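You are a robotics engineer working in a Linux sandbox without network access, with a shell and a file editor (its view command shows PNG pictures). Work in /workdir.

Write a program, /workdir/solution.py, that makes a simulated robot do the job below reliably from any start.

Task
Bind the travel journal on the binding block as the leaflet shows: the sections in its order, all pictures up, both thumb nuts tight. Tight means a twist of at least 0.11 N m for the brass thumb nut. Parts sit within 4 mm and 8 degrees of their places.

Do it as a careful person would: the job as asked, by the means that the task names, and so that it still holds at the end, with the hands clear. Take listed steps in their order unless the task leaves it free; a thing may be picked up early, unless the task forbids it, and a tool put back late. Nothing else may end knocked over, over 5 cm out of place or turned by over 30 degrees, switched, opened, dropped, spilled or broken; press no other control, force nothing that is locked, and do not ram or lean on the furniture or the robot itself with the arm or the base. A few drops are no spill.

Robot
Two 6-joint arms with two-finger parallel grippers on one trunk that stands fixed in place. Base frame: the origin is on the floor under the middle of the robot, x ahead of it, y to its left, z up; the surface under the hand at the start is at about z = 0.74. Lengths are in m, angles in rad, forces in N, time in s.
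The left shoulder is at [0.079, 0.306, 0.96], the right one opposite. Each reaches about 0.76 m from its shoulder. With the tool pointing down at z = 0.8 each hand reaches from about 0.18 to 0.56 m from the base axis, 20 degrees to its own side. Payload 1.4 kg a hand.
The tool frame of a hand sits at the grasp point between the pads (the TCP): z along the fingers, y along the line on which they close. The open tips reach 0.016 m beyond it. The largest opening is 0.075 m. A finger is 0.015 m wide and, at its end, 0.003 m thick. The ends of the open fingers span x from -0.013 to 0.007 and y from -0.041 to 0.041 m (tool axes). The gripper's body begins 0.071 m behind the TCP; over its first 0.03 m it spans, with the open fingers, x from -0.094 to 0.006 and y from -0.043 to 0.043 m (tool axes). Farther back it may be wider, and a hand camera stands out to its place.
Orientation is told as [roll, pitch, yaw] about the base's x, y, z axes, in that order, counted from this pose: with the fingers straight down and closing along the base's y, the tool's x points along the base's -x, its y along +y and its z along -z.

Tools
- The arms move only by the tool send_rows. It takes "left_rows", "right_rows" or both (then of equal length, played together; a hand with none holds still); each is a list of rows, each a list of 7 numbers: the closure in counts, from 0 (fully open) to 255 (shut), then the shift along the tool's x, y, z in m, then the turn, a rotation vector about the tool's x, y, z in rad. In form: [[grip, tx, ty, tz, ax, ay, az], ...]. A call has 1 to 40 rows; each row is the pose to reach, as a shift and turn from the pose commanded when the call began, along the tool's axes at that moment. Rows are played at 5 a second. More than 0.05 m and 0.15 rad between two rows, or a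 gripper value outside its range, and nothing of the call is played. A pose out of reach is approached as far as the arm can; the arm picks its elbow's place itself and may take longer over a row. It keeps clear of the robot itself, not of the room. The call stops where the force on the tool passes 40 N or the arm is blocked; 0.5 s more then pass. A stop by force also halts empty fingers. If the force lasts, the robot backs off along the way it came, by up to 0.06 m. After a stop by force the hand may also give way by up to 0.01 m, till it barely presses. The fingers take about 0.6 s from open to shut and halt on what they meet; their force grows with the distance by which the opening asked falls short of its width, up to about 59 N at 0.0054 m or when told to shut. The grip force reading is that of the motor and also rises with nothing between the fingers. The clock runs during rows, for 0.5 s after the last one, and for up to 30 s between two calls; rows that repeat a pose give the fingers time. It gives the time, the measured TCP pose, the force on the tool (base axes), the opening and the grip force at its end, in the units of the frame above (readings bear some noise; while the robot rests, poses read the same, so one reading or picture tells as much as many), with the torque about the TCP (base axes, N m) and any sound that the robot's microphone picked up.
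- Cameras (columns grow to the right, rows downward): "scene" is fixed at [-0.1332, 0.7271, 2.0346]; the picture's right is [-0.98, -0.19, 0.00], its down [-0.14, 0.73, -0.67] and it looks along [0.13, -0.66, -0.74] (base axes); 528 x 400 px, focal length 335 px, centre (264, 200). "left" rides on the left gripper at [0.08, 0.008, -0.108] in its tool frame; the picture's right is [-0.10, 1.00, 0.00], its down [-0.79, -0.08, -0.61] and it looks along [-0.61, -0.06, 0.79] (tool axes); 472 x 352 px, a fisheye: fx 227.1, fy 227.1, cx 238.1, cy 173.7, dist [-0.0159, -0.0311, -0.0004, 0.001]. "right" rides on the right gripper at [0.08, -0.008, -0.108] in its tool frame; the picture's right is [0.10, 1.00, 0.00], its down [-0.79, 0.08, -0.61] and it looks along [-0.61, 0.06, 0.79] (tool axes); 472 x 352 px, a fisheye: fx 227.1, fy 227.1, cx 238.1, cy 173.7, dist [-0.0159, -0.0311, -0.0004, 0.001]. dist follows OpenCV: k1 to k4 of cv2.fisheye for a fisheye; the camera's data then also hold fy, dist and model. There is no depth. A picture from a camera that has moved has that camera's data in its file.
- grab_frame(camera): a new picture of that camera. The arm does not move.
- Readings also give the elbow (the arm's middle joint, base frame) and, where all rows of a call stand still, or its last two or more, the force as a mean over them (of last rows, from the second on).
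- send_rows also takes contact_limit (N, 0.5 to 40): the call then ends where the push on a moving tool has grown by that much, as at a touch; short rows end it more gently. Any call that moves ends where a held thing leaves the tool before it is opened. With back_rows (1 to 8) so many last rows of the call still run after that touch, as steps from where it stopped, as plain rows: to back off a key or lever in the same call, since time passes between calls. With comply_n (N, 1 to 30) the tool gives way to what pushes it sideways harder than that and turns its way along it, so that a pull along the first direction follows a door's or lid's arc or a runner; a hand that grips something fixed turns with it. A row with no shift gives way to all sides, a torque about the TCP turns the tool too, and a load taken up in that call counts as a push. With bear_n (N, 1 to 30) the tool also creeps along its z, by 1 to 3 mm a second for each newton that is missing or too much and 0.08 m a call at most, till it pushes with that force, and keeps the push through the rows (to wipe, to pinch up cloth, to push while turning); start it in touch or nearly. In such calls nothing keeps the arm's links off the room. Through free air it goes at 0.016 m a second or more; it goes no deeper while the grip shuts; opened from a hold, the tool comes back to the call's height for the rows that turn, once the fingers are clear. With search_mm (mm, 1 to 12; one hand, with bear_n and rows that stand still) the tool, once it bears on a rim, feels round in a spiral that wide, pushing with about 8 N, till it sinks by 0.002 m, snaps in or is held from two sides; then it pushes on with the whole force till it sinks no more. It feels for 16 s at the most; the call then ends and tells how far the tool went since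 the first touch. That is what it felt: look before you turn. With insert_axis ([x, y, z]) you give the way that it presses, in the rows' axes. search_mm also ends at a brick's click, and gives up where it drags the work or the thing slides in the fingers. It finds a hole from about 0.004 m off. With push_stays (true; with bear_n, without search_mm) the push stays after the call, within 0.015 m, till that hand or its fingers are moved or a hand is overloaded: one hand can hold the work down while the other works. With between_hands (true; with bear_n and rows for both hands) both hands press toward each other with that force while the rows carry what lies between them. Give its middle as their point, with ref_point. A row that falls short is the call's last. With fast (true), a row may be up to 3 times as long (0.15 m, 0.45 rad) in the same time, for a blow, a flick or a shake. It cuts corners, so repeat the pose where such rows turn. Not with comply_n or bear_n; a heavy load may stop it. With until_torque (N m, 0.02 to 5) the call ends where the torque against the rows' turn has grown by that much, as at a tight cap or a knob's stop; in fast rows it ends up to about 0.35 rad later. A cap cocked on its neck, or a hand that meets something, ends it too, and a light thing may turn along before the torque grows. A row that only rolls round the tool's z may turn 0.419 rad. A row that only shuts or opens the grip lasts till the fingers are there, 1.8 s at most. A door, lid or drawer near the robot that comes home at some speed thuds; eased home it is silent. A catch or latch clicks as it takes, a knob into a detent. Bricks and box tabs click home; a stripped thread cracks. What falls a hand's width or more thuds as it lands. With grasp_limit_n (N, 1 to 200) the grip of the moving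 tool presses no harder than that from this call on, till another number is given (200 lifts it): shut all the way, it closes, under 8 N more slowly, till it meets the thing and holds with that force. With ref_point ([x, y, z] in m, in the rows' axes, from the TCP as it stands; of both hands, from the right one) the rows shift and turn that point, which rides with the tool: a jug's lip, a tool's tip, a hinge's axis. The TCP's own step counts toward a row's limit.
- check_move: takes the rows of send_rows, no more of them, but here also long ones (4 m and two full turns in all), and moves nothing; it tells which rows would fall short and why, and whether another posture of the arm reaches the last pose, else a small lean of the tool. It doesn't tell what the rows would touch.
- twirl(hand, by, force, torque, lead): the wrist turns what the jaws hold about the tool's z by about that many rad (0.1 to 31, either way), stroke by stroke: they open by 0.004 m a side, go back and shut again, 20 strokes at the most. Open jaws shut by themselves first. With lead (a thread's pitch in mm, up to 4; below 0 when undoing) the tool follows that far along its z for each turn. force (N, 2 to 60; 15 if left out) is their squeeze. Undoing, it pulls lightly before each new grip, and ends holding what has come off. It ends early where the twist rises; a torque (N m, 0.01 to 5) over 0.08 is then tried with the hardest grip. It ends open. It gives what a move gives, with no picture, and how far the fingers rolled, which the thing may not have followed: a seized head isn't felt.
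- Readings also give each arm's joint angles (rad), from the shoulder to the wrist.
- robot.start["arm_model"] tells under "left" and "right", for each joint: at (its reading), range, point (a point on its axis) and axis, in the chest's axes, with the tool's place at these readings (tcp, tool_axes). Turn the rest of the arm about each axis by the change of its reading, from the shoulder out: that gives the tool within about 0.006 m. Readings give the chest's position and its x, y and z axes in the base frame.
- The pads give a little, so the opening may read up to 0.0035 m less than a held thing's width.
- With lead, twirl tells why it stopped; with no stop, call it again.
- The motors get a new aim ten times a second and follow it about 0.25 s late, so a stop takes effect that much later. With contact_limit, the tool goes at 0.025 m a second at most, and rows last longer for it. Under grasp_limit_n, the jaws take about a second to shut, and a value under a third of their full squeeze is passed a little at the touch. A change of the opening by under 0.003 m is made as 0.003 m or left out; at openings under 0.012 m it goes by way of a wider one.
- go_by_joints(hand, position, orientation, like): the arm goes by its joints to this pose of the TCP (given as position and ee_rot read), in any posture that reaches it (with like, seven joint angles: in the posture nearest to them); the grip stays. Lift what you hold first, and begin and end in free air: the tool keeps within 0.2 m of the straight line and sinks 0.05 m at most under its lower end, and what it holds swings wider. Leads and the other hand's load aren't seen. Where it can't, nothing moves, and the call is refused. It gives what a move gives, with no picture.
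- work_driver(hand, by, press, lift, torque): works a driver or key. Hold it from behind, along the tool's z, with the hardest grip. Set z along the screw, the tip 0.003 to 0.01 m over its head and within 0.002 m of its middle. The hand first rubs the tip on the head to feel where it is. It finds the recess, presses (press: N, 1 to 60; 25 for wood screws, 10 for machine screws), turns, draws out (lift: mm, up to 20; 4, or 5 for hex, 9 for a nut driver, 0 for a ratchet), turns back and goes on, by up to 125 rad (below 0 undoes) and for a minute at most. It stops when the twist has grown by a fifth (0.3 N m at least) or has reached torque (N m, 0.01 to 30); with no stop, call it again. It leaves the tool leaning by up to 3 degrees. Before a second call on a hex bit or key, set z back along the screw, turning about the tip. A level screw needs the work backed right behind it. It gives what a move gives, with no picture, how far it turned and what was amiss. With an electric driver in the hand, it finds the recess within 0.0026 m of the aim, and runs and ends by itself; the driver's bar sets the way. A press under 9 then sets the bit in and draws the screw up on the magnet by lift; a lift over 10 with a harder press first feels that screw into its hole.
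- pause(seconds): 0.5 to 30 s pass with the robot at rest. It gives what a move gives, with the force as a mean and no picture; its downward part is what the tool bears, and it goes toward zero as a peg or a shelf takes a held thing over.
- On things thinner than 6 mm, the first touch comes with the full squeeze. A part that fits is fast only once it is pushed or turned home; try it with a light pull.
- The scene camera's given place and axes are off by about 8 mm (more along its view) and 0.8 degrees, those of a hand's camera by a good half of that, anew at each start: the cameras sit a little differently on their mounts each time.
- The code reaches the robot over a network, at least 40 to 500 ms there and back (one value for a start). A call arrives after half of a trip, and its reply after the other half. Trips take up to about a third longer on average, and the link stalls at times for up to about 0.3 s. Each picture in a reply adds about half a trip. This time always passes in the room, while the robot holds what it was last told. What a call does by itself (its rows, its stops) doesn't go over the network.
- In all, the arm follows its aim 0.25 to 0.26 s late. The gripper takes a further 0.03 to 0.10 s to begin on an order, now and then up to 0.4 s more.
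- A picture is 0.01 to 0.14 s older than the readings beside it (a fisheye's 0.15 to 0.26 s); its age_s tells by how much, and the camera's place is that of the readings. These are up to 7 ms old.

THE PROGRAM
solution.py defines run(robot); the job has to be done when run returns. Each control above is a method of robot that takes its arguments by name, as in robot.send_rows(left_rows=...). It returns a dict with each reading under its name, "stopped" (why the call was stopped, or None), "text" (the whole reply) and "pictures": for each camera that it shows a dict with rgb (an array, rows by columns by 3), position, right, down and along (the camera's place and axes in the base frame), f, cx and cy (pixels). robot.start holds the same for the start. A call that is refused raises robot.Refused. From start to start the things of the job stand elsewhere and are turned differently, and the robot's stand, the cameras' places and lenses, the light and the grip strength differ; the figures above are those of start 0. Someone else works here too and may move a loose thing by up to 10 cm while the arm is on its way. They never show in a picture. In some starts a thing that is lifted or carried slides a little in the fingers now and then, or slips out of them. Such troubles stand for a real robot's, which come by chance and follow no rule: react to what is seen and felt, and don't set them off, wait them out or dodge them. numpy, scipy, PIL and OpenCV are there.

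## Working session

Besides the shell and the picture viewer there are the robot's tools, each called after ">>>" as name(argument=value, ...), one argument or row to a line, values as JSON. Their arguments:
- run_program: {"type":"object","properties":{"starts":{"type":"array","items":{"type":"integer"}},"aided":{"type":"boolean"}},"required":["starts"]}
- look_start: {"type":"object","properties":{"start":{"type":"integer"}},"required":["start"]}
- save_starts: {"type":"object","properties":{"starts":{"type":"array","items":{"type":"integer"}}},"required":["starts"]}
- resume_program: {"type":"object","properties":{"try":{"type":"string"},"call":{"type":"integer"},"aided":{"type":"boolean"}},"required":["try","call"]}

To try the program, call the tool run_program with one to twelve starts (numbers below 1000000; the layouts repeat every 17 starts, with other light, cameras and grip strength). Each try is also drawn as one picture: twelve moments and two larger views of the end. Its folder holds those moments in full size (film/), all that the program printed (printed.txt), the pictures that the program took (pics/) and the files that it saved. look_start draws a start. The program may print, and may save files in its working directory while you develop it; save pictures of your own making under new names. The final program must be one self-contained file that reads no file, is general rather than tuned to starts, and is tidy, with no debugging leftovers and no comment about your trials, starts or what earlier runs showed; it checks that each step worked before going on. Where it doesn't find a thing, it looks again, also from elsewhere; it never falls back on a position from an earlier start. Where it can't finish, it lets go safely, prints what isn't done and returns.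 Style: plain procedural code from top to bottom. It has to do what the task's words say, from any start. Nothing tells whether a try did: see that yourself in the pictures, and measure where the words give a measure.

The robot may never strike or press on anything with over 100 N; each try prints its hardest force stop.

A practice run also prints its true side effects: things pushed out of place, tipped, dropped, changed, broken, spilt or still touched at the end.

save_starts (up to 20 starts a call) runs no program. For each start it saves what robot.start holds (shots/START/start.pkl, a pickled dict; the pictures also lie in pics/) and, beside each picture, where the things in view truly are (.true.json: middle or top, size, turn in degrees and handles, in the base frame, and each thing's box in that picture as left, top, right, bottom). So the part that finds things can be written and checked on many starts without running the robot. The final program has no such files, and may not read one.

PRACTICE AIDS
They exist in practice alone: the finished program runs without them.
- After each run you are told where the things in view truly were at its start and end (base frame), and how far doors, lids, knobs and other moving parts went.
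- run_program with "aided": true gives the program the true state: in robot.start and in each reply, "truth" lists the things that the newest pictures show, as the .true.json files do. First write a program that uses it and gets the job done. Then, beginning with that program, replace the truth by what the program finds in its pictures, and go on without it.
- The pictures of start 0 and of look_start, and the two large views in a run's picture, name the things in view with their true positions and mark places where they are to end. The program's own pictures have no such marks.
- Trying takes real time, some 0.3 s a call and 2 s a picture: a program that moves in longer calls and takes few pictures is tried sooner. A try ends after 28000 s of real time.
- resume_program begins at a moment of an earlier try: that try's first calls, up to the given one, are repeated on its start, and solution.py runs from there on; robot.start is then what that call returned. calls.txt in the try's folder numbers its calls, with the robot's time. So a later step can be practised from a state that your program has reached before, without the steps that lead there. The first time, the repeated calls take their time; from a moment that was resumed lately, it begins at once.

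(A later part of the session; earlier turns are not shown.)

View /workdir/runs/049_start134/film.png

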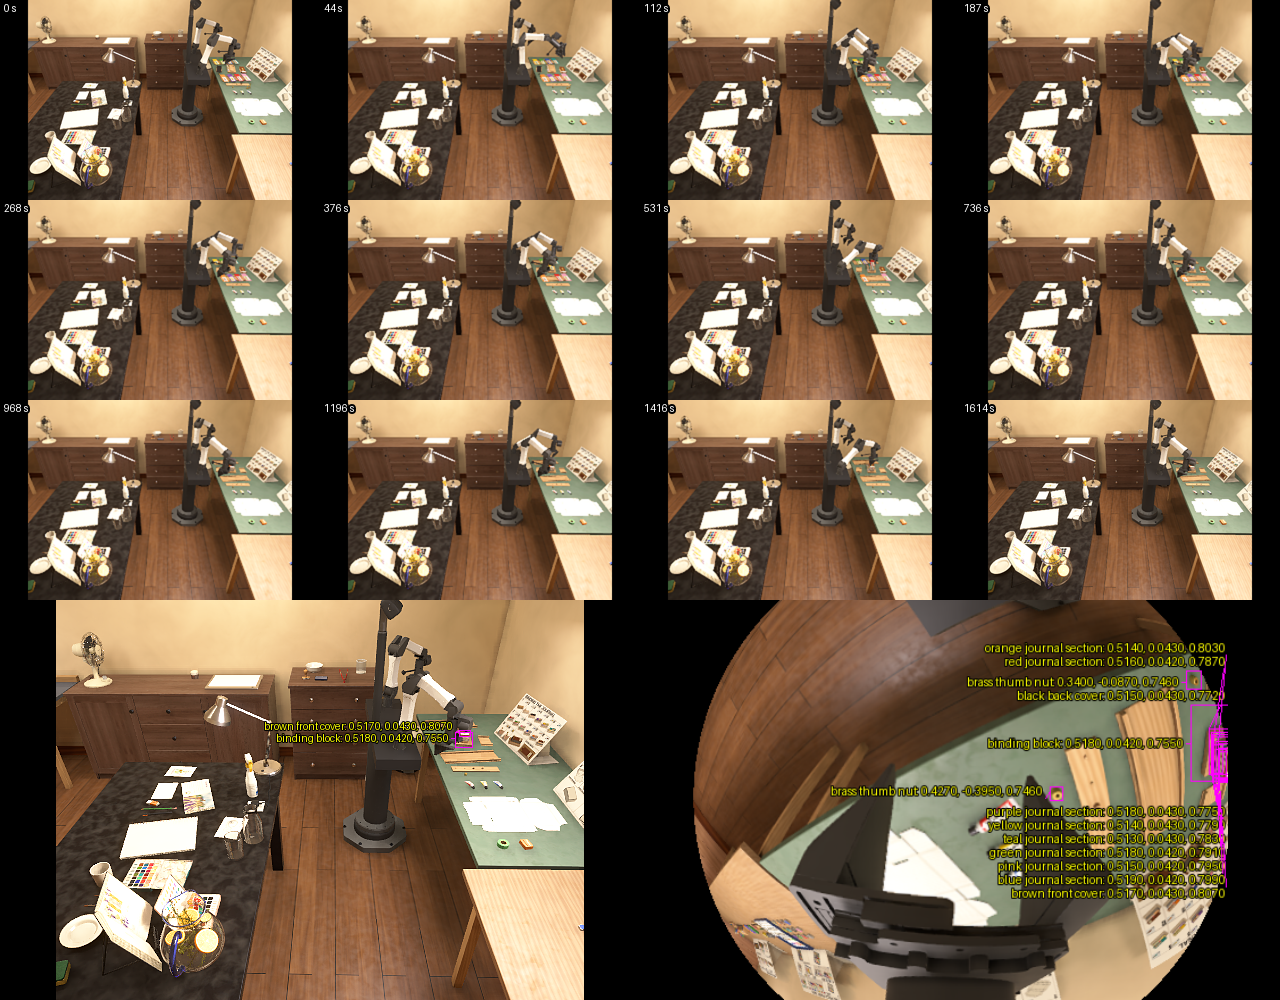

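```bash
cd /workdir && cat src/70_steps*.py
```

```text
# ---------------------------------------------------------------- the bar, the plates and the rings

# Where to try next after a miss: along the line of sight and across it.
RETRIES = 1e-3 * np.array([(0, 0), (0, 0), (2, 0), (-2, 0), (0, 1.5), (0, -1.5), (4, 0), (-4, 0), (1, 0), (-1, 0)])
# The same for the bar: along its length, and turned.
BAR_RETRIES = 1e-3 * np.array([(0, 0), (1.4, 0), (-1.4, 0), (0, 25), (0, -25), (2.7, 0), (-2.7, 0), (0, 0)])
# Where to urge the bar on the pocket's rim, across its base and along it; friction takes most of the way.
RUBS = 1e-3 * np.array([(0, 0), (7, 0), (-7, 0), (7, 4), (-7, 4), (7, -4), (-7, -4)])
# Once it has sunk it is urged both ways along its length, as one end may still lie on the rim.
SETTLING_RUBS = 1e-3 * np.array([(0, 5), (0, -5), (0, 1)])
POSTS_SPREAD = np.array([0.001, 0.001, 0.0003, 0.005, 0.005, 0.02])


def retry_offset(view, point, retry):
    toward = unit((view.T[:3, 3] - point) * (1, 1, 0))
    return retry[0] * toward + retry[1] * np.cross(UP, toward)


def too_high(arm, T, point):
    """How far a point of the held thing is above where it would be with the thing at T."""
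    return apply(tool_of(arm) @ arm.held.T, point)[2] - apply(T, point)[2]


def feel_height(job, arm, T, doubt):
    """Stands the held part at T to learn how low it sits in the fingers; the touch may be off by up to doubt."""
    travel(job, arm, within_reach(arm, hold_at(arm, shifted(T, UP * 0.012))), rest=0)
    move(job, arm, within_reach(arm, hold_at(arm, shifted(T, UP * -0.0055))), speed=0.02)
    view, lower = look(job, arm), too_high(arm, T, (0, 0, 0))
    part = tool_of(arm) @ arm.held.T
    arm.held.T = inverse(tool_of(arm)) @ slid_to(view, part, part[2, 3] - lower + np.clip(lower / 2, -doubt, doubt))
    see_held(view)


def enter(job, arm, T, point, depth):
    """Lowers the held thing through the pose where a point of it should enter, and on by depth.

    The shoulder alone brings it there, so that no other joint's friction can spoil the aim.
    """
    at, height = apply(arm.held.T, point), apply(T, point)[2]
    q = arm.q + arm.play
    inside = sunk(arm, q, at, height - 0.0015)
    path = [q + share * (inside - q) for share in eased(abs(inside - q)[1], 0.005)]
    path += straight_path(arm, tool_at(arm, inside), shifted(tool_at(arm, inside), UP * (0.0015 - depth)), 0.02)
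    follow(job, arm, path)


def line_up(job, arm, T, point, within):
    """Holds the held thing a little above a pose, so that a point of it is on target when the shoulder sinks."""
    goal, at = hold_at(arm, T), apply(arm.held.T, point)
    above = tool_at(arm, sunk(arm, joints_at(arm, goal), at, apply(T, point)[2] + 0.0045))
    move(job, arm, shifted(above, UP * 0.003), above, speed=0.05)
    settle(job, arm, goal, at, within, tries=6, ahead=True)


def block_in(job, view):
    """The block's pose as the carrying hand sees it, or None; once the posts stand on it, they show it too."""
    seen = see_block(job, view)
    B = job.things["block"].T if seen is None else seen
    if view.arm.held.name != "bar":
        lowest, tips = stack_height(job) + 0.007, (0, 0, POST_TOP)
        fit = fit_outline(past_load(view), B @ POCKET, lambda eye: post_edges(eye, lowest), POSTS_SPREAD, (3, 2, 2))
        if fit.support > 0.5:
            return between(shifted(B, apply(fit.T, tips) - apply(B @ POCKET, tips)), job.things["block"].T, 0.35)
    return seen


def look_at_block(job, arm):
    """A picture by the carrying hand, and the block's pose in it; if it is hidden, the hand steps aside for a look."""
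    start, view = tool_of(arm), look(job, arm)
    see_held(view)
    B, ahead = block_in(job, view), unit(start[:3, 0] * (1, 1, 0))
    for way in (ahead, np.cross(UP, ahead), np.cross(ahead, UP)):
        aside = within_reach(arm, shifted(start, 0.05 * way + 0.01 * UP))
        if B is None and room_at(arm, aside[None])[1][0] > -0.03:
            travel(job, arm, aside)
            B = block_in(job, look(job, arm))
            travel(job, arm, start)
    if B is None:
        job.things["block"].sure = False
        raise RuntimeError("the block is not where it was")
    return view, B


def checking_views(job, arm, point, away):
    """Pictures of what a hand has just let go, as many as are asked for: from where it is, then from two sides."""
    yield look(job, arm)
    for swing in (0.75, -0.75):
        yield look_at(job, point, away, swing)


def bar_is_seated(job, arm):
    """Whether two views out of three show the bar's base in the pocket and its posts upright."""
    verdicts = []
    for view in checking_views(job, arm, apply(job.things["block"].T @ POCKET, (0, 0, 0.03)), 0.07):
        B = see(job, past_things(job, view, ["bar"]), "block", seen=0.2)
        seat = (job.things["block"].T if B is None else B) @ POCKET
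        fit = fit_small(placed(view), seat, "bar", (0.002, 0.002, 0.001, 0.05, 0.05, 0.04))
        if B is not None and fit.support > 0.6:
            foot, top = apply(fit.T, np.outer((0.004, 0.05), UP)) - apply(seat, np.outer((0.004, 0.05), UP))
            ray = unit(seat[:3, 3] - view.T[:3, 3])
            verdicts.append(np.linalg.norm(np.cross(foot, ray)) < 0.0018
                            and abs(top @ unit(np.cross(ray, UP))) < 0.0025)
        if len(verdicts) == 2 and verdicts[0] == verdicts[1]:
            break
    return 2 * sum(verdicts) > len(verdicts)


def stand_bar_on_block(job, goals):
    """Stands the bar on the block beside its pocket, where it rights itself and can be taken anew at a known height."""
    B, along = job.things["block"].T, np.array([-0.025, 0, 0.025, 0.05])
    spots = places_at("bar", job.things["bar"].T, apply(B, np.outer(along, (1, 0, 0))), 3 * np.abs(along))
    plan = fetch(job, "bar", stops_for(job, "bar", spots, goals, 0.03), 0.03)
    travel(job, plan.arm, within_reach(plan.arm, hold_at(plan.arm, shifted(plan.goal.T, UP * 0.015))))
    plan.goal.T = look_at_block(job, plan.arm)[1] @ inverse(B) @ plan.goal.T
    put_down(job, plan.arm, plan.goal)


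def rub_in(job, arm, T):
    """Sets the held bar down at T, on the pocket's rim, and slides it about by the wrist. Returns whether it sank."""
    at, start = arm.held.T[:3, 3], arm.q + arm.play
    pressed = sunk(arm, start, at, T[2, 3] - 0.0065)
    _, axes, points = chain(arm.hand, pressed)
    levers = np.cross(axes, T[:3, 3] - points)[:, :2].T * (0, 0, 0, 1, 1, 0)

    def rub_along(start, rubs):
        path = []
        for end in pressed + rubs @ (np.linalg.pinv(levers) @ T[:2, :2]).T:
            path += [start + share * (end - start) for share in eased(np.abs(end - start).max(), 0.006)]
            start = end
        follow(job, arm, path)
        return start

    depths, sank = [], False
    for rub in RUBS:
        start = rub_along(start, rub[None])
        depths.append(-too_high(arm, T, (0, 0, 0)))
        sank = depths[-1] > np.clip(min(depths) + 0.0015, 0.0025, 0.0033)
        if sank:
            break
    if sank or depths[0] > 0.0025:
        rub_along(start, SETTLING_RUBS)
        return True
    return False


def set_bar(job):
    seats = [POCKET, POCKET @ flat_pose(0, 0, 0, np.pi)]
    for _ in range(5):
        find(job, "bar")
        goals = [goal_at(job.things["block"].T @ seat, slant_cost=4) for seat in seats]
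        if abs(job.things["bar"].T[2, 3] - BLOCK_Z) < 0.002 and lean_of(job.things["bar"].T) < 0.1:
            break
        stand_bar_on_block(job, goals)
    plan = fetch(job, "bar", goals, 0.03)
    arm, rim = plan.arm, seats[plan.goal is goals[1]] @ pose(-POCKET[2, 3] * UP)
    feel_height(job, arm, job.things["block"].T @ pose((0.022, 0, 0)) @ rim, 0)
    for along, twist in BAR_RETRIES:
        travel(job, arm, hold_at(arm, shifted(job.things["block"].T @ rim, UP * 0.014)))
        view, B = look_at_block(job, arm)
        T = slid_to(view, B @ rim, BLOCK_Z) @ flat_pose(0, along, 0, twist)
        line_up(job, arm, T, (0, 0, 0), (0.0007, 0.001, 0.035, 0.008))
        if rub_in(job, arm, T):
            break
    else:
        raise RuntimeError("the bar does not go into its pocket")
    let_go(job, arm)
    if not bar_is_seated(job, arm):
        raise RuntimeError("the bar is not in its pocket")
    note_on_block(job, "bar", POCKET)


def beside(arm, T, B):
    """The tool pose moved off the block's side, toward the robot, so that the camera sees past the load."""
    across = B[:3, 1] * -np.sign(B[:3, 1] @ turn((0, 0, bearing(arm, T[:3, 3])[0]))[:, 0])
    options = np.array([shifted(T, way * across) for way in (0.09, 0.075, 0.06, -0.075)])
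    return within_reach(arm, options[np.minimum(room_at(arm, options)[1], 0).argmax()])


def plate_is_down(job, arm, name, seat):
    T = job.things["block"].T @ seat
    for view in checking_views(job, arm, T[:3, 3], 0.06):
        fit = fit_outline(view, T, outline_of(name), (0.003, 0.003, 0.002, 0.02, 0.02, 0.05), (8, 5, 3, 2, 2))
        if fit.support > 0.45 and np.abs(apply(fit.T, HOLES) - apply(T, HOLES)).max() < 0.0065 and lean_of(fit.T) < 0.1:
            return True
    return False


def lay_plate(job, name):
    seat = pose((0, 0, stack_height(job) + thickness(name)))
    entry = POCKET[2, 3] + POST_TOP + thickness(name)
    plan = fetch(job, name, [goal_at(shifted(job.things["block"].T @ seat, UP * 0.013), slant_cost=1)],
                 entry - seat[2, 3] - 0.008)
    arm, holes = plan.arm, HOLES.mean(0)
    for retry in RETRIES:
        B = job.things["block"].T
        travel(job, arm, beside(arm, hold_at(arm, B @ pose((0, 0, entry + 0.008))), B))
        view, B = look_at_block(job, arm)
        B = shifted(B, retry_offset(view, apply(B, holes), retry))
        travel(job, arm, within_reach(arm, hold_at(arm, B @ pose((0, 0, entry + 0.011)))), rest=0)
        for _ in range(3):
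            line_up(job, arm, B @ pose((0, 0, entry)), holes, (0.0007, 0.001, 0.035, 0.015))
            if see_held(look(job, arm)) < 0.0012:
                break
        tips = apply(hold_at(arm, np.eye(4)), hand_points(arm.opening))[:, 2].min()
        release = seat[2, 3] - thickness(name) - min(tips, -thickness(name) - 0.003) + 0.0015
        depth = np.clip(entry - release, 0.007, 0.01)
        enter(job, arm, B @ pose((0, 0, entry)), holes, depth)
        see_held(look(job, arm))
        if too_high(arm, B @ pose((0, 0, entry)), holes) < -0.55 * depth:
            break
        lift(job, arm, 0.01)
    else:
        raise RuntimeError("the %s does not go over the posts" % name)
    if release < entry - 0.012:
        move(job, arm, hold_at(arm, B @ pose((0, 0, release))), speed=0.04)
        if too_high(arm, B @ pose((0, 0, release)), holes) > 0.007:
            raise RuntimeError("the %s sticks on the posts" % name)
    let_go(job, arm)
    if not plate_is_down(job, arm, name, seat):
        raise RuntimeError("the %s does not lie on the stack" % name)
    note_on_block(job, name, seat)


def feel_nut(job, arm, R):
    """Feels how low the held nut sits in the fingers, on a free spot of the front cover."""
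    boxes, height = obstacles(job), stack_height(job) + NUT_HEIGHT / 2
    spots = [pose(apply(job.things["block"].T, (u, 0, height)), R) for u in np.arange(-0.045, 0.03, 0.015)]
    T = min(spots, key=lambda T: 9 * (not hand_fits(boxes, hold_at(arm, T), arm.opening + 0.004))
            + min(strain(arm, hold_at(arm, T)[None], 0.01)[0], 5))
    feel_height(job, arm, T, 0.001)


def note_ring(job, views, name, seat, T):
    """Notes a washer or a nut at its seat if the views show it at T; they tell its height less well than its place.

    A nut that has not caught the thread slides down to the washer.
    """
    for drop, shown in zip([0] + [NUT_TRAVEL] * (name in NUTS), tee(views)):
        merits = []
        for view in shown:
            fit = fit_small(view, shifted(T, UP * -drop), kind_of(name))
            merits.append(fit.merit * (distance(fit.T, T) < 0.0045 and abs(fit.T[2, 3] - T[2, 3] + drop) < 0.008))
            if np.mean(merits) > 0.48:
                note_on_block(job, name, shifted(seat, UP * -drop))
                return True
    return False


def thread_ring(job, name, hole, half, lowest):
    """Puts a washer or a nut over a post and lets go; half is half its height, and lowest where it comes to rest."""
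    tip, seat = hole + (0, 0, POCKET[2, 3] + POST_TOP), pose(hole + (0, 0, lowest))
    spot, T = apply(job.things["block"].T, tip), job.things["block"].T @ seat
    views = (look_at(job, T[:3, 3], 0.05, swing) for swing in (0, 0.75))
    if name in job.handled and note_ring(job, views, name, seat, T):  # it has got there in spite of a mishap
        return
    goals = [goal_at(flat_pose(*spot, yaw), slant_cost=9) for yaw in np.arange(24) * np.pi / 12]
    plan = fetch(job, name, goals, half + 0.016)
    arm, R = plan.arm, plan.goal.T[:3, :3]
    if name in NUTS:
        feel_nut(job, arm, R)
    away = unit((spot - (hold_at(arm, plan.goal.T) @ arm.mount)[:3, 3]) * (1, 1, 0))
    for misses, retry in enumerate(RETRIES):
        travel(job, arm, within_reach(arm, hold_at(arm, pose(spot + 0.008 * away + UP * (half + 0.02), R))))
        view, B = look_at_block(job, arm)
        if name in WASHERS and misses and not arm.held.seen:
            raise RuntimeError("the %s has tipped in the fingers" % name)
        spot = apply(B, tip) + retry_offset(view, apply(B, tip), retry)
        entry, enough = pose(spot + UP * half, R), 0.006 if name in WASHERS else 0.003
        line_up(job, arm, entry, (0, 0, 0), (0.0005, 0.001, 0.05, 0.1))
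        enter(job, arm, entry, (0, 0, 0), 0.007)
        if 0.002 < -too_high(arm, entry, (0, 0, 0)) < enough:
            move(job, arm, shifted(tool_of(arm), UP * -enough), speed=0.02)
        if -too_high(arm, entry, (0, 0, 0)) > enough:
            break
    else:
        raise RuntimeError("the %s does not go over its post" % name)
    let_go(job, arm, 0.015)
    T = shifted(job.things["block"].T @ seat, (spot - apply(job.things["block"].T, tip)) * (0.5, 0.5, 0))
    if not note_ring(job, checking_views(job, arm, T[:3, 3], 0.04), name, seat, T):
        raise RuntimeError("the %s is not on its post" % name)


def put_washer(job, name, hole):
    thread_ring(job, name, hole, WASHER_HEIGHT / 2, stack_height(job) + WASHER_HEIGHT / 2)


def lay_on_side(job, name):
    """Lays a standing nut down, or so nearly that it tips over, so that it can be stood up on its other end."""
    thing = job.things[name]
    grasps = [g for g in grasps_for(name, thing.T) if g.T[1, 1] > 0.98]
    goals = [goal_at(place.T @ pose(R=turn((0, side * (np.pi / 2 - short), 0))), place.cost + 2 * short, 0, place.floor)
             for place in spare_places(job, name, thing.T) for side in (1, -1) for short in (0, 0.16, 0.32)]
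    stances = [thing.T @ flat_pose(0, 0, 0, yaw) for yaw in np.arange(12) * np.pi / 6]
    plan, thing.T = min(((plan_move(job, name, T, grasps, goals, 0.015), T) for T in stances),
                        key=lambda option: cost_of(option[0]))
    if plan is None or not pick(job, name, plan):
        raise RuntimeError("the %s could not be turned over" % name)
    put_down(job, plan.arm, plan.goal)


def put_nut(job, name, hole):
    if job.upper_ends.get(name, UP)[2] < -0.7:
        find(job, name)
        if not is_lying(job.things[name].T):
            lay_on_side(job, name)
    thread_ring(job, name, hole, NUT_HEIGHT / 2, POCKET[2, 3] + POST_TOP)


def square_stack(job):
    """Evens up the stack's sides between the fingers.

    They go down near the posts, where the plates cannot fan out and get under them, and then along the stack.
    """
    find_block(job)
    B, width = job.things["block"].T, 2 * PLATE_HALF[1]
    grasps = [grasp((-0.035, 0, 0.012), yaw, tilt, roll, width, abs(tilt) + 20 * abs(roll), -0.001, spare=0.019)
              for yaw in (0, np.pi) for tilt in np.radians((-24, -12, 0, 12, 24, 33)) for roll in (0, -0.03, 0.03)]
    goals = [goal_at(B @ pose((way, 0, 0)), 12 * (0.09 - way)) for way in np.arange(0, 0.091, 0.015)]
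    plan = plan_move(job, "front", B, grasps, goals, 0.045)
    if plan is None:
        return
    arm = plan.arm
    arm.gap = FULL_OPENING
    travel(job, arm, within_reach(arm, shifted(B @ plan.grasp.T, UP * 0.046)))
    seen = see_block(job, look(job, arm))
    first, last = ((B if seen is None else seen) @ inverse(B) @ T @ plan.grasp.T for T in (B, plan.goal.T))
    settle(job, arm, shifted(first, UP * 0.046), within=(0.0015, 0.003, 0.03, 0.03), tries=2)
    move(job, arm, first, speed=0.03)
    move(job, arm, last, speed=0.04)
    if settle(job, arm, last, within=(0.0007, 0.002, 0.015, 0.015), tries=3) < 5:
        set_grip(job, arm, 0, 10, 8)
        set_grip(job, arm, FULL_OPENING, rows=4)
    lift(job, arm, 0.048)


def straighten_stack(job):
    """Evens up the stack, which the nuts turn a little with them, and looks whether it lies straight on the block."""
    square_stack(job)
    skews = []
    for swing in (0, 0.75, -0.75):
        view = look_at(job, job.things["front"].T[:3, 3], 0.1, swing)
        B = see_block(job, view)
        fit = fit_flat(view, job.things["front"].T, outline_of("front"), LEVEL)
        if B is not None and fit.support > 0.5:
            skews.append((inverse(B) @ fit.T)[1, 3])
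        if len(skews) > 1 and abs(np.mean(skews)) < 0.003:
            return
    if not skews or abs(np.mean(skews)) > 0.0035:
        raise RuntimeError("the stack is not seen to lie straight")
```

```bash
cd /workdir && ls runs/049_start134/pics | grep png | tail -75 | tr '\n' ' '; echo; sed -n 425,470p runs/049_start134/calls.txt; cat mont.py; cat build.py; cat src/60_handling*.py
```

```text
461_left.png 463_left.png 467_left.png 470_left.png 472_left.png 474_left.png 476_left.png 480_left.png 482_left.png 484_left.png 486_left.png 488_left.png 490_left.png 493_left.png 496_left.png 498_left.png 501_right.png 503_right.png 505_right.png 507_right.png 510_right.png 514_left.png 517_right.png 519_right.png 521_right.png 524_left.png 527_right.png 529_right.png 531_right.png 534_right.png 537_left.png 539_left.png 541_left.png 543_left.png 545_left.png 547_left.png 550_left.png 553_right.png 555_right.png 558_right.png 560_right.png 562_right.png 564_right.png 566_right.png 569_right.png 571_right.png 573_right.png 575_right.png 577_right.png 580_left.png 582_left.png 584_left.png 593_left.png 595_left.png 598_left.png 600_left.png 602_left.png 604_left.png 606_left.png 608_left.png 610_left.png 614_left.png 616_left.png 618_left.png 620_left.png 624_left.png 626_left.png 630_left.png 632_left.png 634_left.png 638_left.png 640_left.png 642_left.png 644_left.png 646_left.png 
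425 1157.2 s pause
426 1159.0 s pause
427 1161.9 s send_rows
428 1162.3 s grab_frame
429 1167.0 s send_rows
430 1167.4 s grab_frame
431 1173.5 s send_rows
432 1173.9 s grab_frame
433 1180.9 s send_rows
434 1181.2 s grab_frame
435 1186.6 s send_rows
436 1187.0 s grab_frame
437 1191.5 s send_rows
438 1191.8 s grab_frame
439 1196.2 s send_rows
440 1196.5 s grab_frame
441 1197.8 s go_by_joints
442 1204.5 s send_rows
443 1204.9 s grab_frame
444 1209.8 s send_rows
445 1210.2 s grab_frame
446 1218.6 s send_rows
447 1223.7 s send_rows
448 1224.0 s grab_frame
449 1231.5 s send_rows
450 1231.9 s grab_frame
451 1237.5 s send_rows
452 1237.9 s grab_frame
453 1244.2 s send_rows
454 1244.6 s grab_frame
455 1246.0 s go_by_joints
456 1253.3 s send_rows
457 1253.7 s grab_frame
458 1260.1 s send_rows
459 1266.6 s send_rows
460 1266.9 s grab_frame
461 1273.0 s send_rows
462 1278.7 s send_rows
463 1279.1 s grab_frame
464 1286.2 s send_rows
465 1286.6 s grab_frame
466 1291.2 s send_rows
467 1291.6 s grab_frame
468 1296.1 s send_rows
469 1300.6 s send_rows
470 1301.0 s grab_frame
import sys, cv2, numpy as np
run=sys.argv[1]; box=[int(x) for x in sys.argv[2].split(',')]; sc=float(sys.argv[3]); names=sys.argv[4:]
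ims=[]
for n in names:
    im=cv2.imread(f'runs/{run}/pics/{n}.png')
    im=cv2.resize(im[box[1]:box[3],box[0]:box[2]],None,fx=sc,fy=sc,interpolation=cv2.INTER_CUBIC)
    cv2.putText(im,n,(4,14),0,0.5,(0,255,255),1); ims.append(im)
c=max(1,1400//ims[0].shape[1])
while len(ims)%c: ims.append(ims[0]*0)
cv2.imwrite('v/a.png',np.vstack([np.hstack(ims[i:i+c]) for i in range(0,len(ims),c)]))
# build.py [final] | [resume RUN STEP] [stop STEP]
import glob,sys
s=''.join(open(f).read() for f in sorted(glob.glob('/workdir/src/*.py'))); a=sys.argv[1:]
if 'final' not in a:
    h=open('/workdir/harness.py').read()
    if 'resume' in a:
        i=a.index('resume'); h=h.replace('RESUME = None',f'RESUME = ({a[i+1]!r}, {int(a[i+2])})')
        import pickle; print('call',pickle.load(open(f'/workdir/runs/{a[i+1]}/ck_{a[i+2]}.pkl','rb'))[0])
    if 'stop' in a: h=h.replace('STOP_AFTER = None',f'STOP_AFTER = {int(a[a.index("stop")+1])}')
    if 'flip' in a: h=h.replace('FLIP = ()','FLIP = '+a[a.index('flip')+1])
    if 'drop' in a: h=h.replace('DROP = {}','DROP = '+a[a.index('drop')+1])
    s+='\n'+h
open('/workdir/solution.py','w').write(s); compile(s,'solution.py','exec'); print(len(s.splitlines()),'lines')


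# ---------------------------------------------------------------- taking and putting down

# How far a held thing may have shifted and turned along the tool's axes.
LOOSENESS = {"plate": (0.003, 0.0005, 0.002, 0.02, 0.05, 0.01), "bar": (0.002, 0.0005, 0.002, 0.005, 0.005, 0.02),
             "washer": (0.002, 0.0005, 0.002, 0.008, 0.005, 0.008), "nut": (0.002, 0.0005, 0.002, 0.008, 0.005, 0.008)}
PLATE_SLIDES = list(product((0,), (0, 0.003), (0, -0.07, 0.07, -0.14, 0.14)))
SMALL_SLIDES = [(x, 0, 0) for x in (0, -0.002, 0.002, -0.004, 0.004, -0.006, 0.006)]
PATIENCE = 2000  # seconds, for all tries of one step


def grips(arm, width):
    return width - 0.0045 < arm.opening < width + 0.003


def hold_at(arm, T):
    """The tool pose that puts the held thing at T."""
    return T @ inverse(arm.held.T)


def lift(job, arm, height, speed=0.05):
    move(job, arm, within_reach(arm, shifted(tool_of(arm), UP * height)), speed=speed, rest=1)


def see_held(view):
    """Measures how the held thing sits in the fingers, where it may have slid or tipped. Returns how far it has.

    A small part looks the same when it is nearer and higher, so its height is kept as it was felt.
    """
    arm, held, tool = view.arm, view.arm.held, tool_at(view.arm, view.q)
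    if not grips(arm, held.grasp.width):
        raise RuntimeError("the %s has left the fingers" % held.name)
    small, fits = held.name not in PAINTS, []
    for x, z, pitch in SMALL_SLIDES if small else PLATE_SLIDES:
        guess = tool @ pose(PAD_POINT + (x, 0, z), turn((0, pitch, 0))) @ pose(-PAD_POINT) @ held.T
        lever = np.kron(np.eye(2), tool[:3, :3])
        lever[:3, 3:] = np.cross(tool[:3, :3].T, guess[:3, 3] - apply(tool, PAD_POINT)).T
        covariance = lever @ np.diag(LOOSENESS[kind_of(held.name)]) ** 2 @ lever.T
        if small:
            covariance -= np.outer(covariance[2], covariance[2]) / (covariance[2, 2] + 1e-9)
            fits.append(fit_outline(view, slid_to(view, guess, (tool @ held.T)[2, 3]), outline_of(held.name),
                                    covariance, (3, 2, 2)))
        else:
            fits.append(fit_flat(view, guess, outline_of(held.name), covariance, (6, 4, 3, 2)))
        if fits[0].support > 0.8:
            break
    weights = np.array([worth(fit) for fit in fits])
    weights[0] *= 1.9 if small else 1.3
    if not small:  # seen edge on, a plate's outline would suit any line in the picture
        weights *= [min(apply(inverse(fit.T), view.T[:3, 3])[2] / 0.03, 1) for fit in fits]
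    fit = fits[weights.argmax()]
    held.seen = fit.support > (0.65 if small else 0.45) and fit.seen > 0.3
    if not held.seen:
        return 0.0
    before, held.T = held.T, inverse(tool) @ fit.T
    return np.linalg.norm(apply(held.T, corners_of(held.name)) - apply(before, corners_of(held.name)), axis=1).max()


def feel_floor(job, name, plan, view, T):
    """Touches what a low part lies on with the open fingers, as its height is hard to see. Returns its pose by that."""
    arm, goal, tips = plan.arm, T @ plan.grasp.T, hand_points(plan.grasp.gap)
    floor = T[2, 3] - table_height(T, kind_of(name)) + TABLE_Z
    over = apply(goal, tips)[:, 2].min() - floor
    if not -0.001 < over < 0.004:
        return T
    move(job, arm, shifted(goal, UP * 0.008), within_reach(arm, shifted(goal, UP * (-over - 0.006))), speed=0.03)
    return slid_to(view, T, T[2, 3] + apply(tool_of(arm), tips)[:, 2].min() - floor)


def pick(job, name, plan):
    """Takes a thing; False if it was not as expected."""
    arm, g, thing = plan.arm, plan.grasp, job.things[name]
    arm.gap = g.gap
    above = thing.T @ g.T
    misses = sum(np.linalg.norm(failed[:3, 3] - above[:3, 3]) < 0.012 for failed in job.failed_grasps)
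    job.failed_grasps.append(above)
    above = shifted(above, UP * (apply(thing.T, corners_of(name))[:, 2].max() + 0.01
                                 - apply(above, hand_points(g.gap))[:, 2].min()))
    travel(job, arm, within_reach(arm, above))
    view = look(job, arm)
    T = see(job, view, name)
    if T is None and misses > 1:  # it has just been seen there from elsewhere, once more
        T = thing.T
    if T is None or (name == "back" and holes_first(view, T) is not T):
        job.things[name].sure = False
        return False
    if name in NUTS + WASHERS:
        T = feel_floor(job, name, plan, view, T)
    goal = T @ g.T
    if name in WASHERS and not is_lying(T):  # it is so flat that the fingertips must brush what it lies on
        goal = shifted(goal, -0.002 * UP)
    move(job, arm, shifted(goal, UP * 0.008), goal, speed=0.03)
    settle(job, arm, goal, within=(0.001, 0.0012, 0.015, 0.02), tries=3)
    before = tool_of(arm)
    blocked = before[2, 3] - goal[2, 3] > 0.003
    job.handled.add(name)
    if not blocked:
        set_grip(job, arm, 0, GRIP_FORCE[kind_of(name)] * (1 + 7 * abs(g.point[0])), 7)
    if blocked or not grips(arm, g.width):
        job.things[name].sure = False
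        set_grip(job, arm, g.gap, rows=4)
        lift(job, arm, 0.03)
        return False
    arm.held = Record(name=name, T=inverse(before) @ T, points=corners_of(name), grasp=g, origin=T)
    arm.held.T[1, 3] -= apply(arm.held.T, g.point)[1]
    del job.things[name], job.failed_grasps[-1]
    lift(job, arm, 0.02, speed=0.04)
    see_held(look(job, arm))
    return True


def let_go(job, arm, rise=0.03):
    held = arm.held
    job.things[held.name], arm.held = thing_at(tool_of(arm) @ held.T, sure=False), None
    set_grip(job, arm, held.grasp.gap, rows=4)
    lift(job, arm, rise)


def put_down(job, arm, goal):
    """Puts the held thing down at a stop on its way."""
    name, origin = arm.held.name, arm.held.origin
    travel(job, arm, within_reach(arm, hold_at(arm, shifted(goal.T, UP * 0.015))))
    see_held(look(job, arm))
    T = hold_at(arm, goal.T)
    lowest = apply(goal.T, corners_of(name))[:, 2].min() if name in PAINTS else apply(T, load_points(arm))[:, 2].min()
    T = shifted(T, UP * (goal.floor + 0.0005 - lowest))
    move(job, arm, shifted(T, UP * 0.008), T, speed=0.03)
    let_go(job, arm)
    thing = job.things[name]
    if name in PAINTS:
        job.things[name] = thing_at(levelled(thing.T, goal.floor + thickness(name)),
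                                    level=abs(goal.floor - REST_Z) < 1e-6)
    else:
        stance = thing.T if is_lying(thing.T) else upright(thing.T)
        height = goal.floor - TABLE_Z + table_height(stance, kind_of(name))
        job.things[name] = thing_at(shifted(stance, UP * (height - stance[2, 3])), goal.floor == BLOCK_Z,
                                    not is_lying(origin) and not is_lying(stance))
    if name in job.upper_ends:
        job.upper_ends[name] = thing.T[:3, :3] @ origin[:3, :3].T @ job.upper_ends[name]


def slide(job, name, contact, direction, length):
    """Slides a thing with the shut fingertips, after the plates that lie in its way."""
    length, ahead = free_way(job, name, contact, direction, length)
    if ahead:
        find(job, ahead)
        gap = (job.things[ahead].T[:3, 3] - job.things[name].T[:3, 3]) @ direction - 2 * PLATE_HALF[1]
        if gap - length < FINGER_ROOM:
            slide(job, ahead, contact, direction, length - gap + FINGER_ROOM + 0.004)
            gap = (job.things[ahead].T[:3, 3] - job.things[name].T[:3, 3]) @ direction - 2 * PLATE_HALF[1]
            length = min(length, gap - 0.8 * FINGER_ROOM)
    hook = plan_hook(job, name, contact, direction, length) if length > 0.003 else None
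    if hook is None:
        return
    arm, thing = hook.arm, job.things[name]
    arm.gap = 0.0
    top = apply(thing.T, corners_of(name))[:, 2].max()
    rise = top + 0.008 - apply(hook.first, hand_points(0))[:, 2].min()
    travel(job, arm, within_reach(arm, shifted(hook.first, UP * rise)))
    move(job, arm, hook.first, speed=0.03)
    settle(job, arm, hook.first, within=(0.003, 0.001, 0.05, 0.05), tries=2)
    job.things[name] = thing_at(pushed(thing.T, contact, direction, length), sure=False)
    move(job, arm, hook.last, speed=0.03)
    move(job, arm, within_reach(arm, shifted(hook.last, UP * rise - 0.004 * direction)), rest=1)
    find(job, name)


def fetch(job, name, goals, rise):
    """Takes a thing in a grasp that suits one of the goals. It may be slid nearer or change hands on the way."""
    def best_plan(T):
        grasps = grasps_for(name, T)
        direct = None if is_lying(T) and not goals[0].floor else plan_move(job, name, T, grasps, goals, rise)
        if cost_of(direct) <= 2 or (direct and len(stops) >= 2):
            return direct
        places = stops_for(job, name, spare_places(job, name, T), goals, rise)
        for place, stop in product(places, stops[:-1]):
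            place.cost += 2 * (is_lying(place.T) and is_lying(stop) and distance(place.T, stop) < 0.07)
        return min(direct, plan_move(job, name, T, grasps, places, 0.015), key=cost_of)

    stops = []
    for _ in range(12):
        find(job, name)
        T = job.things[name].T
        plan = best_plan(T)
        awkward = plan is None or plan.grasp.cost > 1.3
        way = plan_slide(job, name, lambda T: cost_of(best_plan(T)), cost_of(plan)) if awkward else None
        if way:
            slide(job, name, way.contact, way.direction, way.length)
            if plan is None or distance(job.things[name].T, T) > 0.005:
                continue
        if plan is None:
            job.things[name].sure = False
            raise RuntimeError("there is no way to take the %s" % name)
        if pick(job, name, plan):
            if any(plan.goal is goal for goal in goals):
                return plan
            put_down(job, plan.arm, plan.goal)
            stops.append(plan.goal.T)
    raise RuntimeError("the %s could not be taken" % name)


def free_hands(job):
    """After a mishap: notes what was lost, puts down what is still held and lifts the hands."""
    for arm in job.arms.values():
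        take_readings(job, job.robot.pause(seconds=1.0))
        held = arm.held
        if held and not grips(arm, held.grasp.width):
            job.things[held.name] = thing_at(levelled(tool_of(arm) @ held.T, REST_Z), sure=False)
            arm.held = None
        elif held:
            lift(job, arm, max(TRAVEL_Z - apply(tool_of(arm), load_points(arm))[:, 2].min(), 0.001), speed=0.03)
            g = Record(**{**vars(held.grasp), "T": inverse(held.T)})
            places = spare_places(job, held.name, tool_of(arm) @ held.T)
            plan = plan_move(job, held.name, None, [g], places, 0.015, [arm])
            floor = apply(held.origin, corners_of(held.name))[:, 2].min()
            put_down(job, arm, plan.goal if plan else goal_at(held.origin, floor=floor))
            job.things[held.name].sure = False
        elif arm.opening < arm.gap - 0.002 or (arm.gap == 0 and arm.opening > 0.002):
            set_grip(job, arm, min(arm.opening + 0.012, FULL_OPENING), rows=4)


def persist(job, step, *arguments):
    """Tries a step till it has worked; after a few mishaps, or a long while, the last one is passed on."""
    mishap, began = None, job.time
    for _ in range(6):
        try:
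            if mishap:
                free_hands(job)
            if "block" in job.things and not job.things["block"].sure:
                find_block(job)
            return step(job, *arguments)
        except (RuntimeError, LookupError, ValueError, job.robot.Refused) as error:
            mishap = error
        if job.time - began > PATIENCE:
            break
    raise RuntimeError(mishap)
```

```bash
cd /workdir && cat src/52_finding*.py
```

```text
# ---------------------------------------------------------------- looking again

def fits_well(fit, seen=0.4):
    return fit.support > 0.6 and fit.seen > seen


def has_moved(before, now, leeway=1.0):
    return distance(before, now) > 0.004 * leeway or abs(wrap(yaw_of(before) - yaw_of(now))) > 0.02 * leeway


def lean_of(T):
    return np.arccos(np.clip(T[2, 2], -1, 1))


def hole_contrast(view, T):
    """How much a plate's holes stand out from it, or None if they are out of sight."""
    contrasts = []
    for hole in HOLES:
        inner, outer = (colour_at(view, apply(T, hole + ring(radius, 0))) for radius in (0.0015, 0.006))
        if inner is not None and outer is not None:
            contrasts.append(np.linalg.norm(inner - outer) / (np.linalg.norm(outer) + 20))
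    return np.mean(contrasts) if contrasts else None


def holes_first(view, T):
    """The pose of a plain plate, turned round if its holes show at the other end."""
    turned = T @ flat_pose(0, 0, 0, np.pi)
    here, there = hole_contrast(view, T), hole_contrast(view, turned)
    return turned if here is not None and there is not None and there > 2 * here + 0.08 else T


def see(job, view, name, outline=None, seen=0.4):
    """A thing's pose as this view has it, if it is about where it was last; the arms learn from the sighting."""
    thing, outline = job.things[name], outline or outline_of(name)
    if name not in FLAT_THINGS:
        turned = 0.15 if is_lying(thing.T) else 1  # one view tells little of how a lying part is turned
        fit = fit_small(view, thing.T, kind_of(name), STANDING * (0.5, 0.5, 0.5, 1, 1, turned))
        if fit.merit < 0.4 and (fit.support < 0.7 or fit.seen < 0.8):
            return None
        return slid_to(view, fit.T, thing.T[2, 3]) if thing.level else fit.T
    fit = fit_flat(view, thing.T, outline, LEVEL if thing.level else 2 * CLOSE)
    if not thing.level:
        return fit.T if fits_well(fit, seen) else None
    moved = has_moved(thing.T, fit.T)
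    if moved and (fit.support < 0.8 or fit.seen < 0.45):
        fit, moved = fit_outline(view, thing.T, outline, LEVEL, (5, 3, 2, 2)), False
    if not fits_well(fit, seen) or (not moved and has_moved(thing.T, fit.T, 1.6)):
        return None
    free = fit_outline(view, fit.T, outline, 3 * CLOSE, (3, 2))
    if moved:
        thing = job.things[name] = thing_at(levelled(fit.T, thing.T[2, 3]), level=True)
    note_sighting(job, view, free, thing)
    calibrate(job, 1)
    T = inverse(view.T) @ fit.T
    fit = fit_outline(placed(view), levelled(view.T @ T, (view.T @ T)[2, 3]), outline, LEVEL, (3, 2))
    return levelled(fit.T, fit.T[2, 3])


def over_block(job, T):
    return (np.abs(apply(inverse(job.things["block"].T), T[:3, 3])[:2]) < BLOCK_HALF).all()


def spot_on_block(job, view, kind):
    """The small parts that lie on top of the block or of its stack."""
    rise = UP * (BLOCK_Z + stack_height(job) - (PEG_Z if kind == "washer" else TABLE_Z))
    fits = spot_small(Record(**{**vars(view), "T": shifted(view.T, -rise)}), kind)
    for fit in fits:
        fit.T = shifted(fit.T, rise)
    return [fit for fit in fits if over_block(job, fit.T)]


def resting(job, T, name):
    """A small part's pose, moved to the nearest height at which it can rest there, unless it leans on something."""
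    if 0.25 < abs(T[2, 2]) < 0.99:
        return T
    floors, reach = (TABLE_Z, BOARD_Z), 0.0045
    if name in WASHERS and not is_lying(T):
        on_peg = name not in job.handled and T[2, 3] > BOARD_Z
        floors, reach = ((PEG_Z,), 0.011) if on_peg else ((TABLE_Z, BOARD_Z, PEG_Z), reach)
    if any((np.abs(apply(inverse(rest), T[:3, 3])[:2]) < rest_boxes(plate)[0][1][:2]).all()
           for plate, rest in job.rests.items()):
        floors = (TRAY_Z, REST_Z)
    if over_block(job, T):
        floors = (BLOCK_Z + BLOCK_BASE, BLOCK_Z + stack_height(job))
    steps = np.array(floors) - TABLE_Z + table_height(T, kind_of(name)) - T[2, 3]
    step = steps[np.abs(steps).argmin()]
    return shifted(T, UP * (step if abs(step) < reach else max(table_height(T, kind_of(name)) - T[2, 3], 0)))


def has_room(job, T, name):
    """Whether a small part could be there: within reach, not in the air and not inside another thing."""
    middle = apply(T, corners_of(name).mean(0, keepdims=True))
    boxes = obstacles(job, [name], rests=False)
    under = np.r_[middle[0, :2], apply(T, corners_of(name))[:, 2].min() - 0.025]
    borne_up = under[2] < TABLE_Z or clearance(boxes, under[None])[0] < 0.02
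    return middle[0, 0] < 0.77 and abs(middle[0, 1]) < 0.62 and borne_up and clearance(boxes, middle)[0] > 0


def sized_bar(job, sightings, T):
    """The bar's pose at T, or at another height if its size in the views suits that better."""
    guesses = [T] + [slid_to(view, fit.T, resting(job, fit.T, "bar")[2, 3]) for view, fit in sightings]
    options = [[fit_small(view, T, "bar", (0.001, 0.001, 0.0005, 0.01, 0.01, 0.03)) for view, _ in sightings]
               for T in guesses]
    first, second = max(options, key=lambda fits: sum(fit.merit for fit in fits))
    return between(first.T, second.T, 0.5)


def washer_stance(sightings, T):
    """The stance, flat or on its edge and turned whichever way, that suits the sightings of a washer at T best."""
    guesses = [pose(T[:3, 3])] + [flat_pose(*T[:3, 3], yaw) @ LYING_RING for yaw in np.arange(8) * np.pi / 8]
    return max((fit_in_views([view for view, _ in sightings], guess, "washer") for guess in guesses),
               key=lambda fit: fit.merit).T


def nut_stance(sightings, T):
    """The same for a nut, whose outline is much alike in every stance."""
    def merit(stance):
        fits = [(view, fit_small(view, shifted(stance, fit.T[:3, 3]), "nut", STANDING * (0.5, 0.5, 1, 1, 1, 0.1)))
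                for view, fit in sightings]
        return np.mean([fit.support + nut_marks(view, fit.T) for view, fit in fits]) + 0.4 * stance[2, 2]

    stances = [np.eye(4)] + [flat_pose(0, 0, 0, yaw) @ LYING_RING for yaw in np.arange(24) * np.pi / 24]
    return shifted(max(stances, key=merit), T[:3, 3])


def inspect_small(job, name):
    """Looks at a small part from two sides; False if it is not to be seen near its last place."""
    kind, thing, sightings = kind_of(name), job.things[name], []
    others = [other for other in job.things if other != name and other not in FLAT_THINGS]
    for swing in (-0.75, 0.75, 0):
        middle = apply(thing.T, corners_of(name).mean(0))
        view = past_things(job, look_at(job, middle, 0.07 if kind == "bar" else 0.05, swing), others)
        fits = [fit_small(view, thing.T, kind)] + spot_small(past_things(job, view, FLAT_THINGS), kind)
        fits += spot_on_block(job, view, kind) if over_block(job, thing.T) else []
        fit = max(fits, key=lambda fit: fit.merit - 2 * distance(fit.T, thing.T))
        if fit.merit > 0.5 and distance(fit.T, thing.T) < 0.16:
            sightings.append((view, fit))
            place = agreed_places(sightings, kind)[0]
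            agreed = (place.misses < 0.0065).sum() > 1
            thing.T = resting(job, place.T if agreed else fit.T, name)
            if agreed and has_room(job, thing.T, name):
                if kind == "bar":
                    thing.T = resting(job, sized_bar(job, sightings[-2:], thing.T), name)
                elif kind == "nut":
                    thing.T = resting(job, nut_stance(sightings, thing.T), name)
                elif any(is_lying(fit.T) for _, fit in sightings):
                    thing.T = resting(job, washer_stance(sightings, thing.T), name)
                return True
        elif not sightings and swing > 0:
            break
    return False


def inspect_bar(job, name):
    """The same for the bar. Once it has been handled it may lie at any slant, which takes three more views to tell."""
    thing, last = job.things[name], apply(job.things[name].T, (0, 0, 0.018))
    found = inspect_small(job, name)
    if name not in job.handled or (found and lean_of(thing.T) < 0.1):
        return found
    middle = apply(thing.T, (0, 0, 0.018)) if found else last
    views = [look_at(job, middle, 0.08, swing) for swing in (0, 0.75, -0.75)]
    near = [point for point in brass_crossings(views) if np.linalg.norm(point - middle) < 0.1]
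    options = [tumbled_bar(views, point) for point in near[:2] + [middle]] + [fit_in_views(views, thing.T, name)]
    best = max(options, key=lambda option: option.merit * has_room(job, option.T, name))
    plain = found * np.mean([fit_small(view, thing.T, name).merit for view in views])
    if best.merit > max(0.58, 1.15 * plain) and has_room(job, best.T, name):
        thing.T, found = resting(job, best.T, name), True
    return found


def plate_places(view, name, heights):
    """The poses at which a picture shows this plate."""
    fits = [spot_flat(view, name, z, 2 * ROUGH) for z in heights]
    return sorted([fit for fit in fits if fit], key=lambda fit: -fit.count)


def inspect_plate(job, name):
    """Looks at a plate from above; False if it is not to be seen near its last place."""
    for swing in (0, 0.75):
        last = job.things[name].T
        view = look_at(job, last[:3, 3], 0.09, swing)
        fits = [fit_outline(view, last, outline_of(name), ROUGH, (10, 7, 5, 3, 2, 2))]
        if fits[0].support < 0.9 or fits[0].seen < 0.55:
            fits += plate_places(view, name, (last[2, 3], REST_Z + thickness(name)))
            fits += [fit_flat(view, levelled(fit.T, last[2, 3]), outline_of(name), 1.5 * CLOSE)
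                     for fit in fits if fit.support > 0.4]
        fit = max(fits, key=worth)
        if fit.support > 0.65 and fit.seen > 0.55:
            T = holes_first(view, fit.T) if name == "back" else fit.T
            tops = [top for top in (REST_Z + thickness(name), TABLE_Z + thickness(name)) if abs(top - T[2, 3]) < 0.0045]
            level = bool(tops) and lean_of(T) < 0.03
            job.things[name] = thing_at(levelled(T, tops[0]) if level else T, level)
            if distance(T, last) < 0.05:
                return True
    return False


def views_round(job, point):
    return [look_at(job, point + offset, 0.12, swing) for offset, swing in (
        ((0, 0, 0), 0), ((-0.03, 0.06, 0), 1.1), ((-0.03, -0.06, 0), -1.1), ((-0.1, 0, 0), 0))]


def likely_places(job, views, name):
    if name in PAINTS:
        fits = [fit for view in views for fit in plate_places(view, name, (TABLE_Z + 0.01, BLOCK_Z + 0.015))]
        return [fit.T for fit in sorted(fits, key=lambda fit: -fit.count)[:2]]
    kind, parts = kind_of(name), [other for other in job.things if other not in FLAT_THINGS]
    places = small_places(job, views, kind, list(job.things))[:2] + small_places(job, views, kind, parts)[:2]
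    places += agreed_places([(view, fit) for view in views
                             for fit in spot_on_block(job, past_things(job, view, parts), kind)], kind)[:1]
    if kind == "bar":
        tumbled = [tumbled_bar(views, middle) for middle in brass_crossings(views)[:8]]
        places += [Record(T=bar.T, weight=3 * bar.merit ** 3) for bar in tumbled]
    likely = []
    for place in sorted(places, key=lambda place: -place.weight):
        if place.weight > 0.4 and has_room(job, place.T, name) and all(distance(place.T, T) > 0.01 for T in likely):
            likely.append(place.T)
    return likely


def find(job, name):
    """Makes sure where a thing is: it looks where the thing was, then round that place, then everywhere."""
    inspect = inspect_plate if name in PAINTS else inspect_bar if name == "bar" else inspect_small
    if name in job.things and (job.things[name].sure or inspect(job, name)):
        job.things[name].sure = True
        return
    last = job.things.pop(name, None)
    for search in range(0 if last else 1, 3):
        if search == 0:
            views = views_round(job, np.r_[last.T[:2, 3], REST_Z])
        else:
            views = survey_views(job, (0.05 * (search - 1), 0, 0))
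        for T in likely_places(job, views, name):
            job.things[name] = thing_at(T, sure=False)
            if inspect(job, name):
                job.things[name].sure = True
                return
            del job.things[name]
    raise RuntimeError("the %s is not to be found" % name)


def stack_height(job):
    return sum(thickness(name) for name, thing in job.things.items() if name in PAINTS and thing.on_block is not None)


def note_on_block(job, name, T):
    """Notes that a part has its place, given in the block's frame."""
    job.things[name] = thing_at(job.things["block"].T @ T)
    job.things[name].on_block = T


def see_block(job, view):
    """The block's pose as this view has it; what lies on the block goes with it."""
    loaded = "bar" in job.things and job.things["bar"].on_block is not None
    clear = past_load(view)
    if loaded:
        stack = box_corners((-0.087, -0.031, 0), (0.087, 0.031, stack_height(job)))
        clear = without(clear, apply(job.things["block"].T, stack))
    B = see(job, clear, "block", block_outline(not loaded), 0.12)
    placed(view)
    for thing in job.things.values():
        if thing.on_block is not None:
            thing.T = job.things["block"].T @ thing.on_block
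    return B


def find_block(job):
    """Finds the block again, by the top plate once it bears one."""
    stack = [name for name, thing in job.things.items() if name in PAINTS and thing.on_block is not None]
    top = max(stack, key=lambda name: job.things[name].on_block[2, 3]) if stack else "block"
    for swing, away in ((0, 0.1), (0.75, 0.14), (-0.75, 0.14)):
        view = look_at(job, job.things[top].T[:3, 3], away, swing)
        if see_block(job, view) is not None:
            job.things["block"].sure = True
            return
        fit = spot_flat(view, top, job.things[top].T[2, 3], CLOSE)
        if fit:
            turned = abs(wrap(yaw_of(fit.T) - yaw_of(job.things["block"].T))) > np.pi / 2
            job.things["block"] = thing_at(levelled(fit.T @ flat_pose(0, 0, 0, np.pi * turned), BLOCK_Z), level=True)
    raise RuntimeError("the block is not to be found")
```

```bash
cd /workdir && python mont.py 049_start134 60,60,410,352 1.0 537_left 539_left 541_left 543_left 545_left 547_left 550_left 553_right 555_right 558_right 560_right 562_right 564_right 566_right 569_right 571_right && cp v/a.png v/b.png && python mont.py 049_start134 60,60,410,352 1.0 573_right 575_right 577_right 580_left 582_left 584_left 593_left 595_left 598_left 600_left 602_left 604_left 606_left 608_left 610_left 614_left 616_left 618_left 620_left 624_left
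```

```text
(no output)
```

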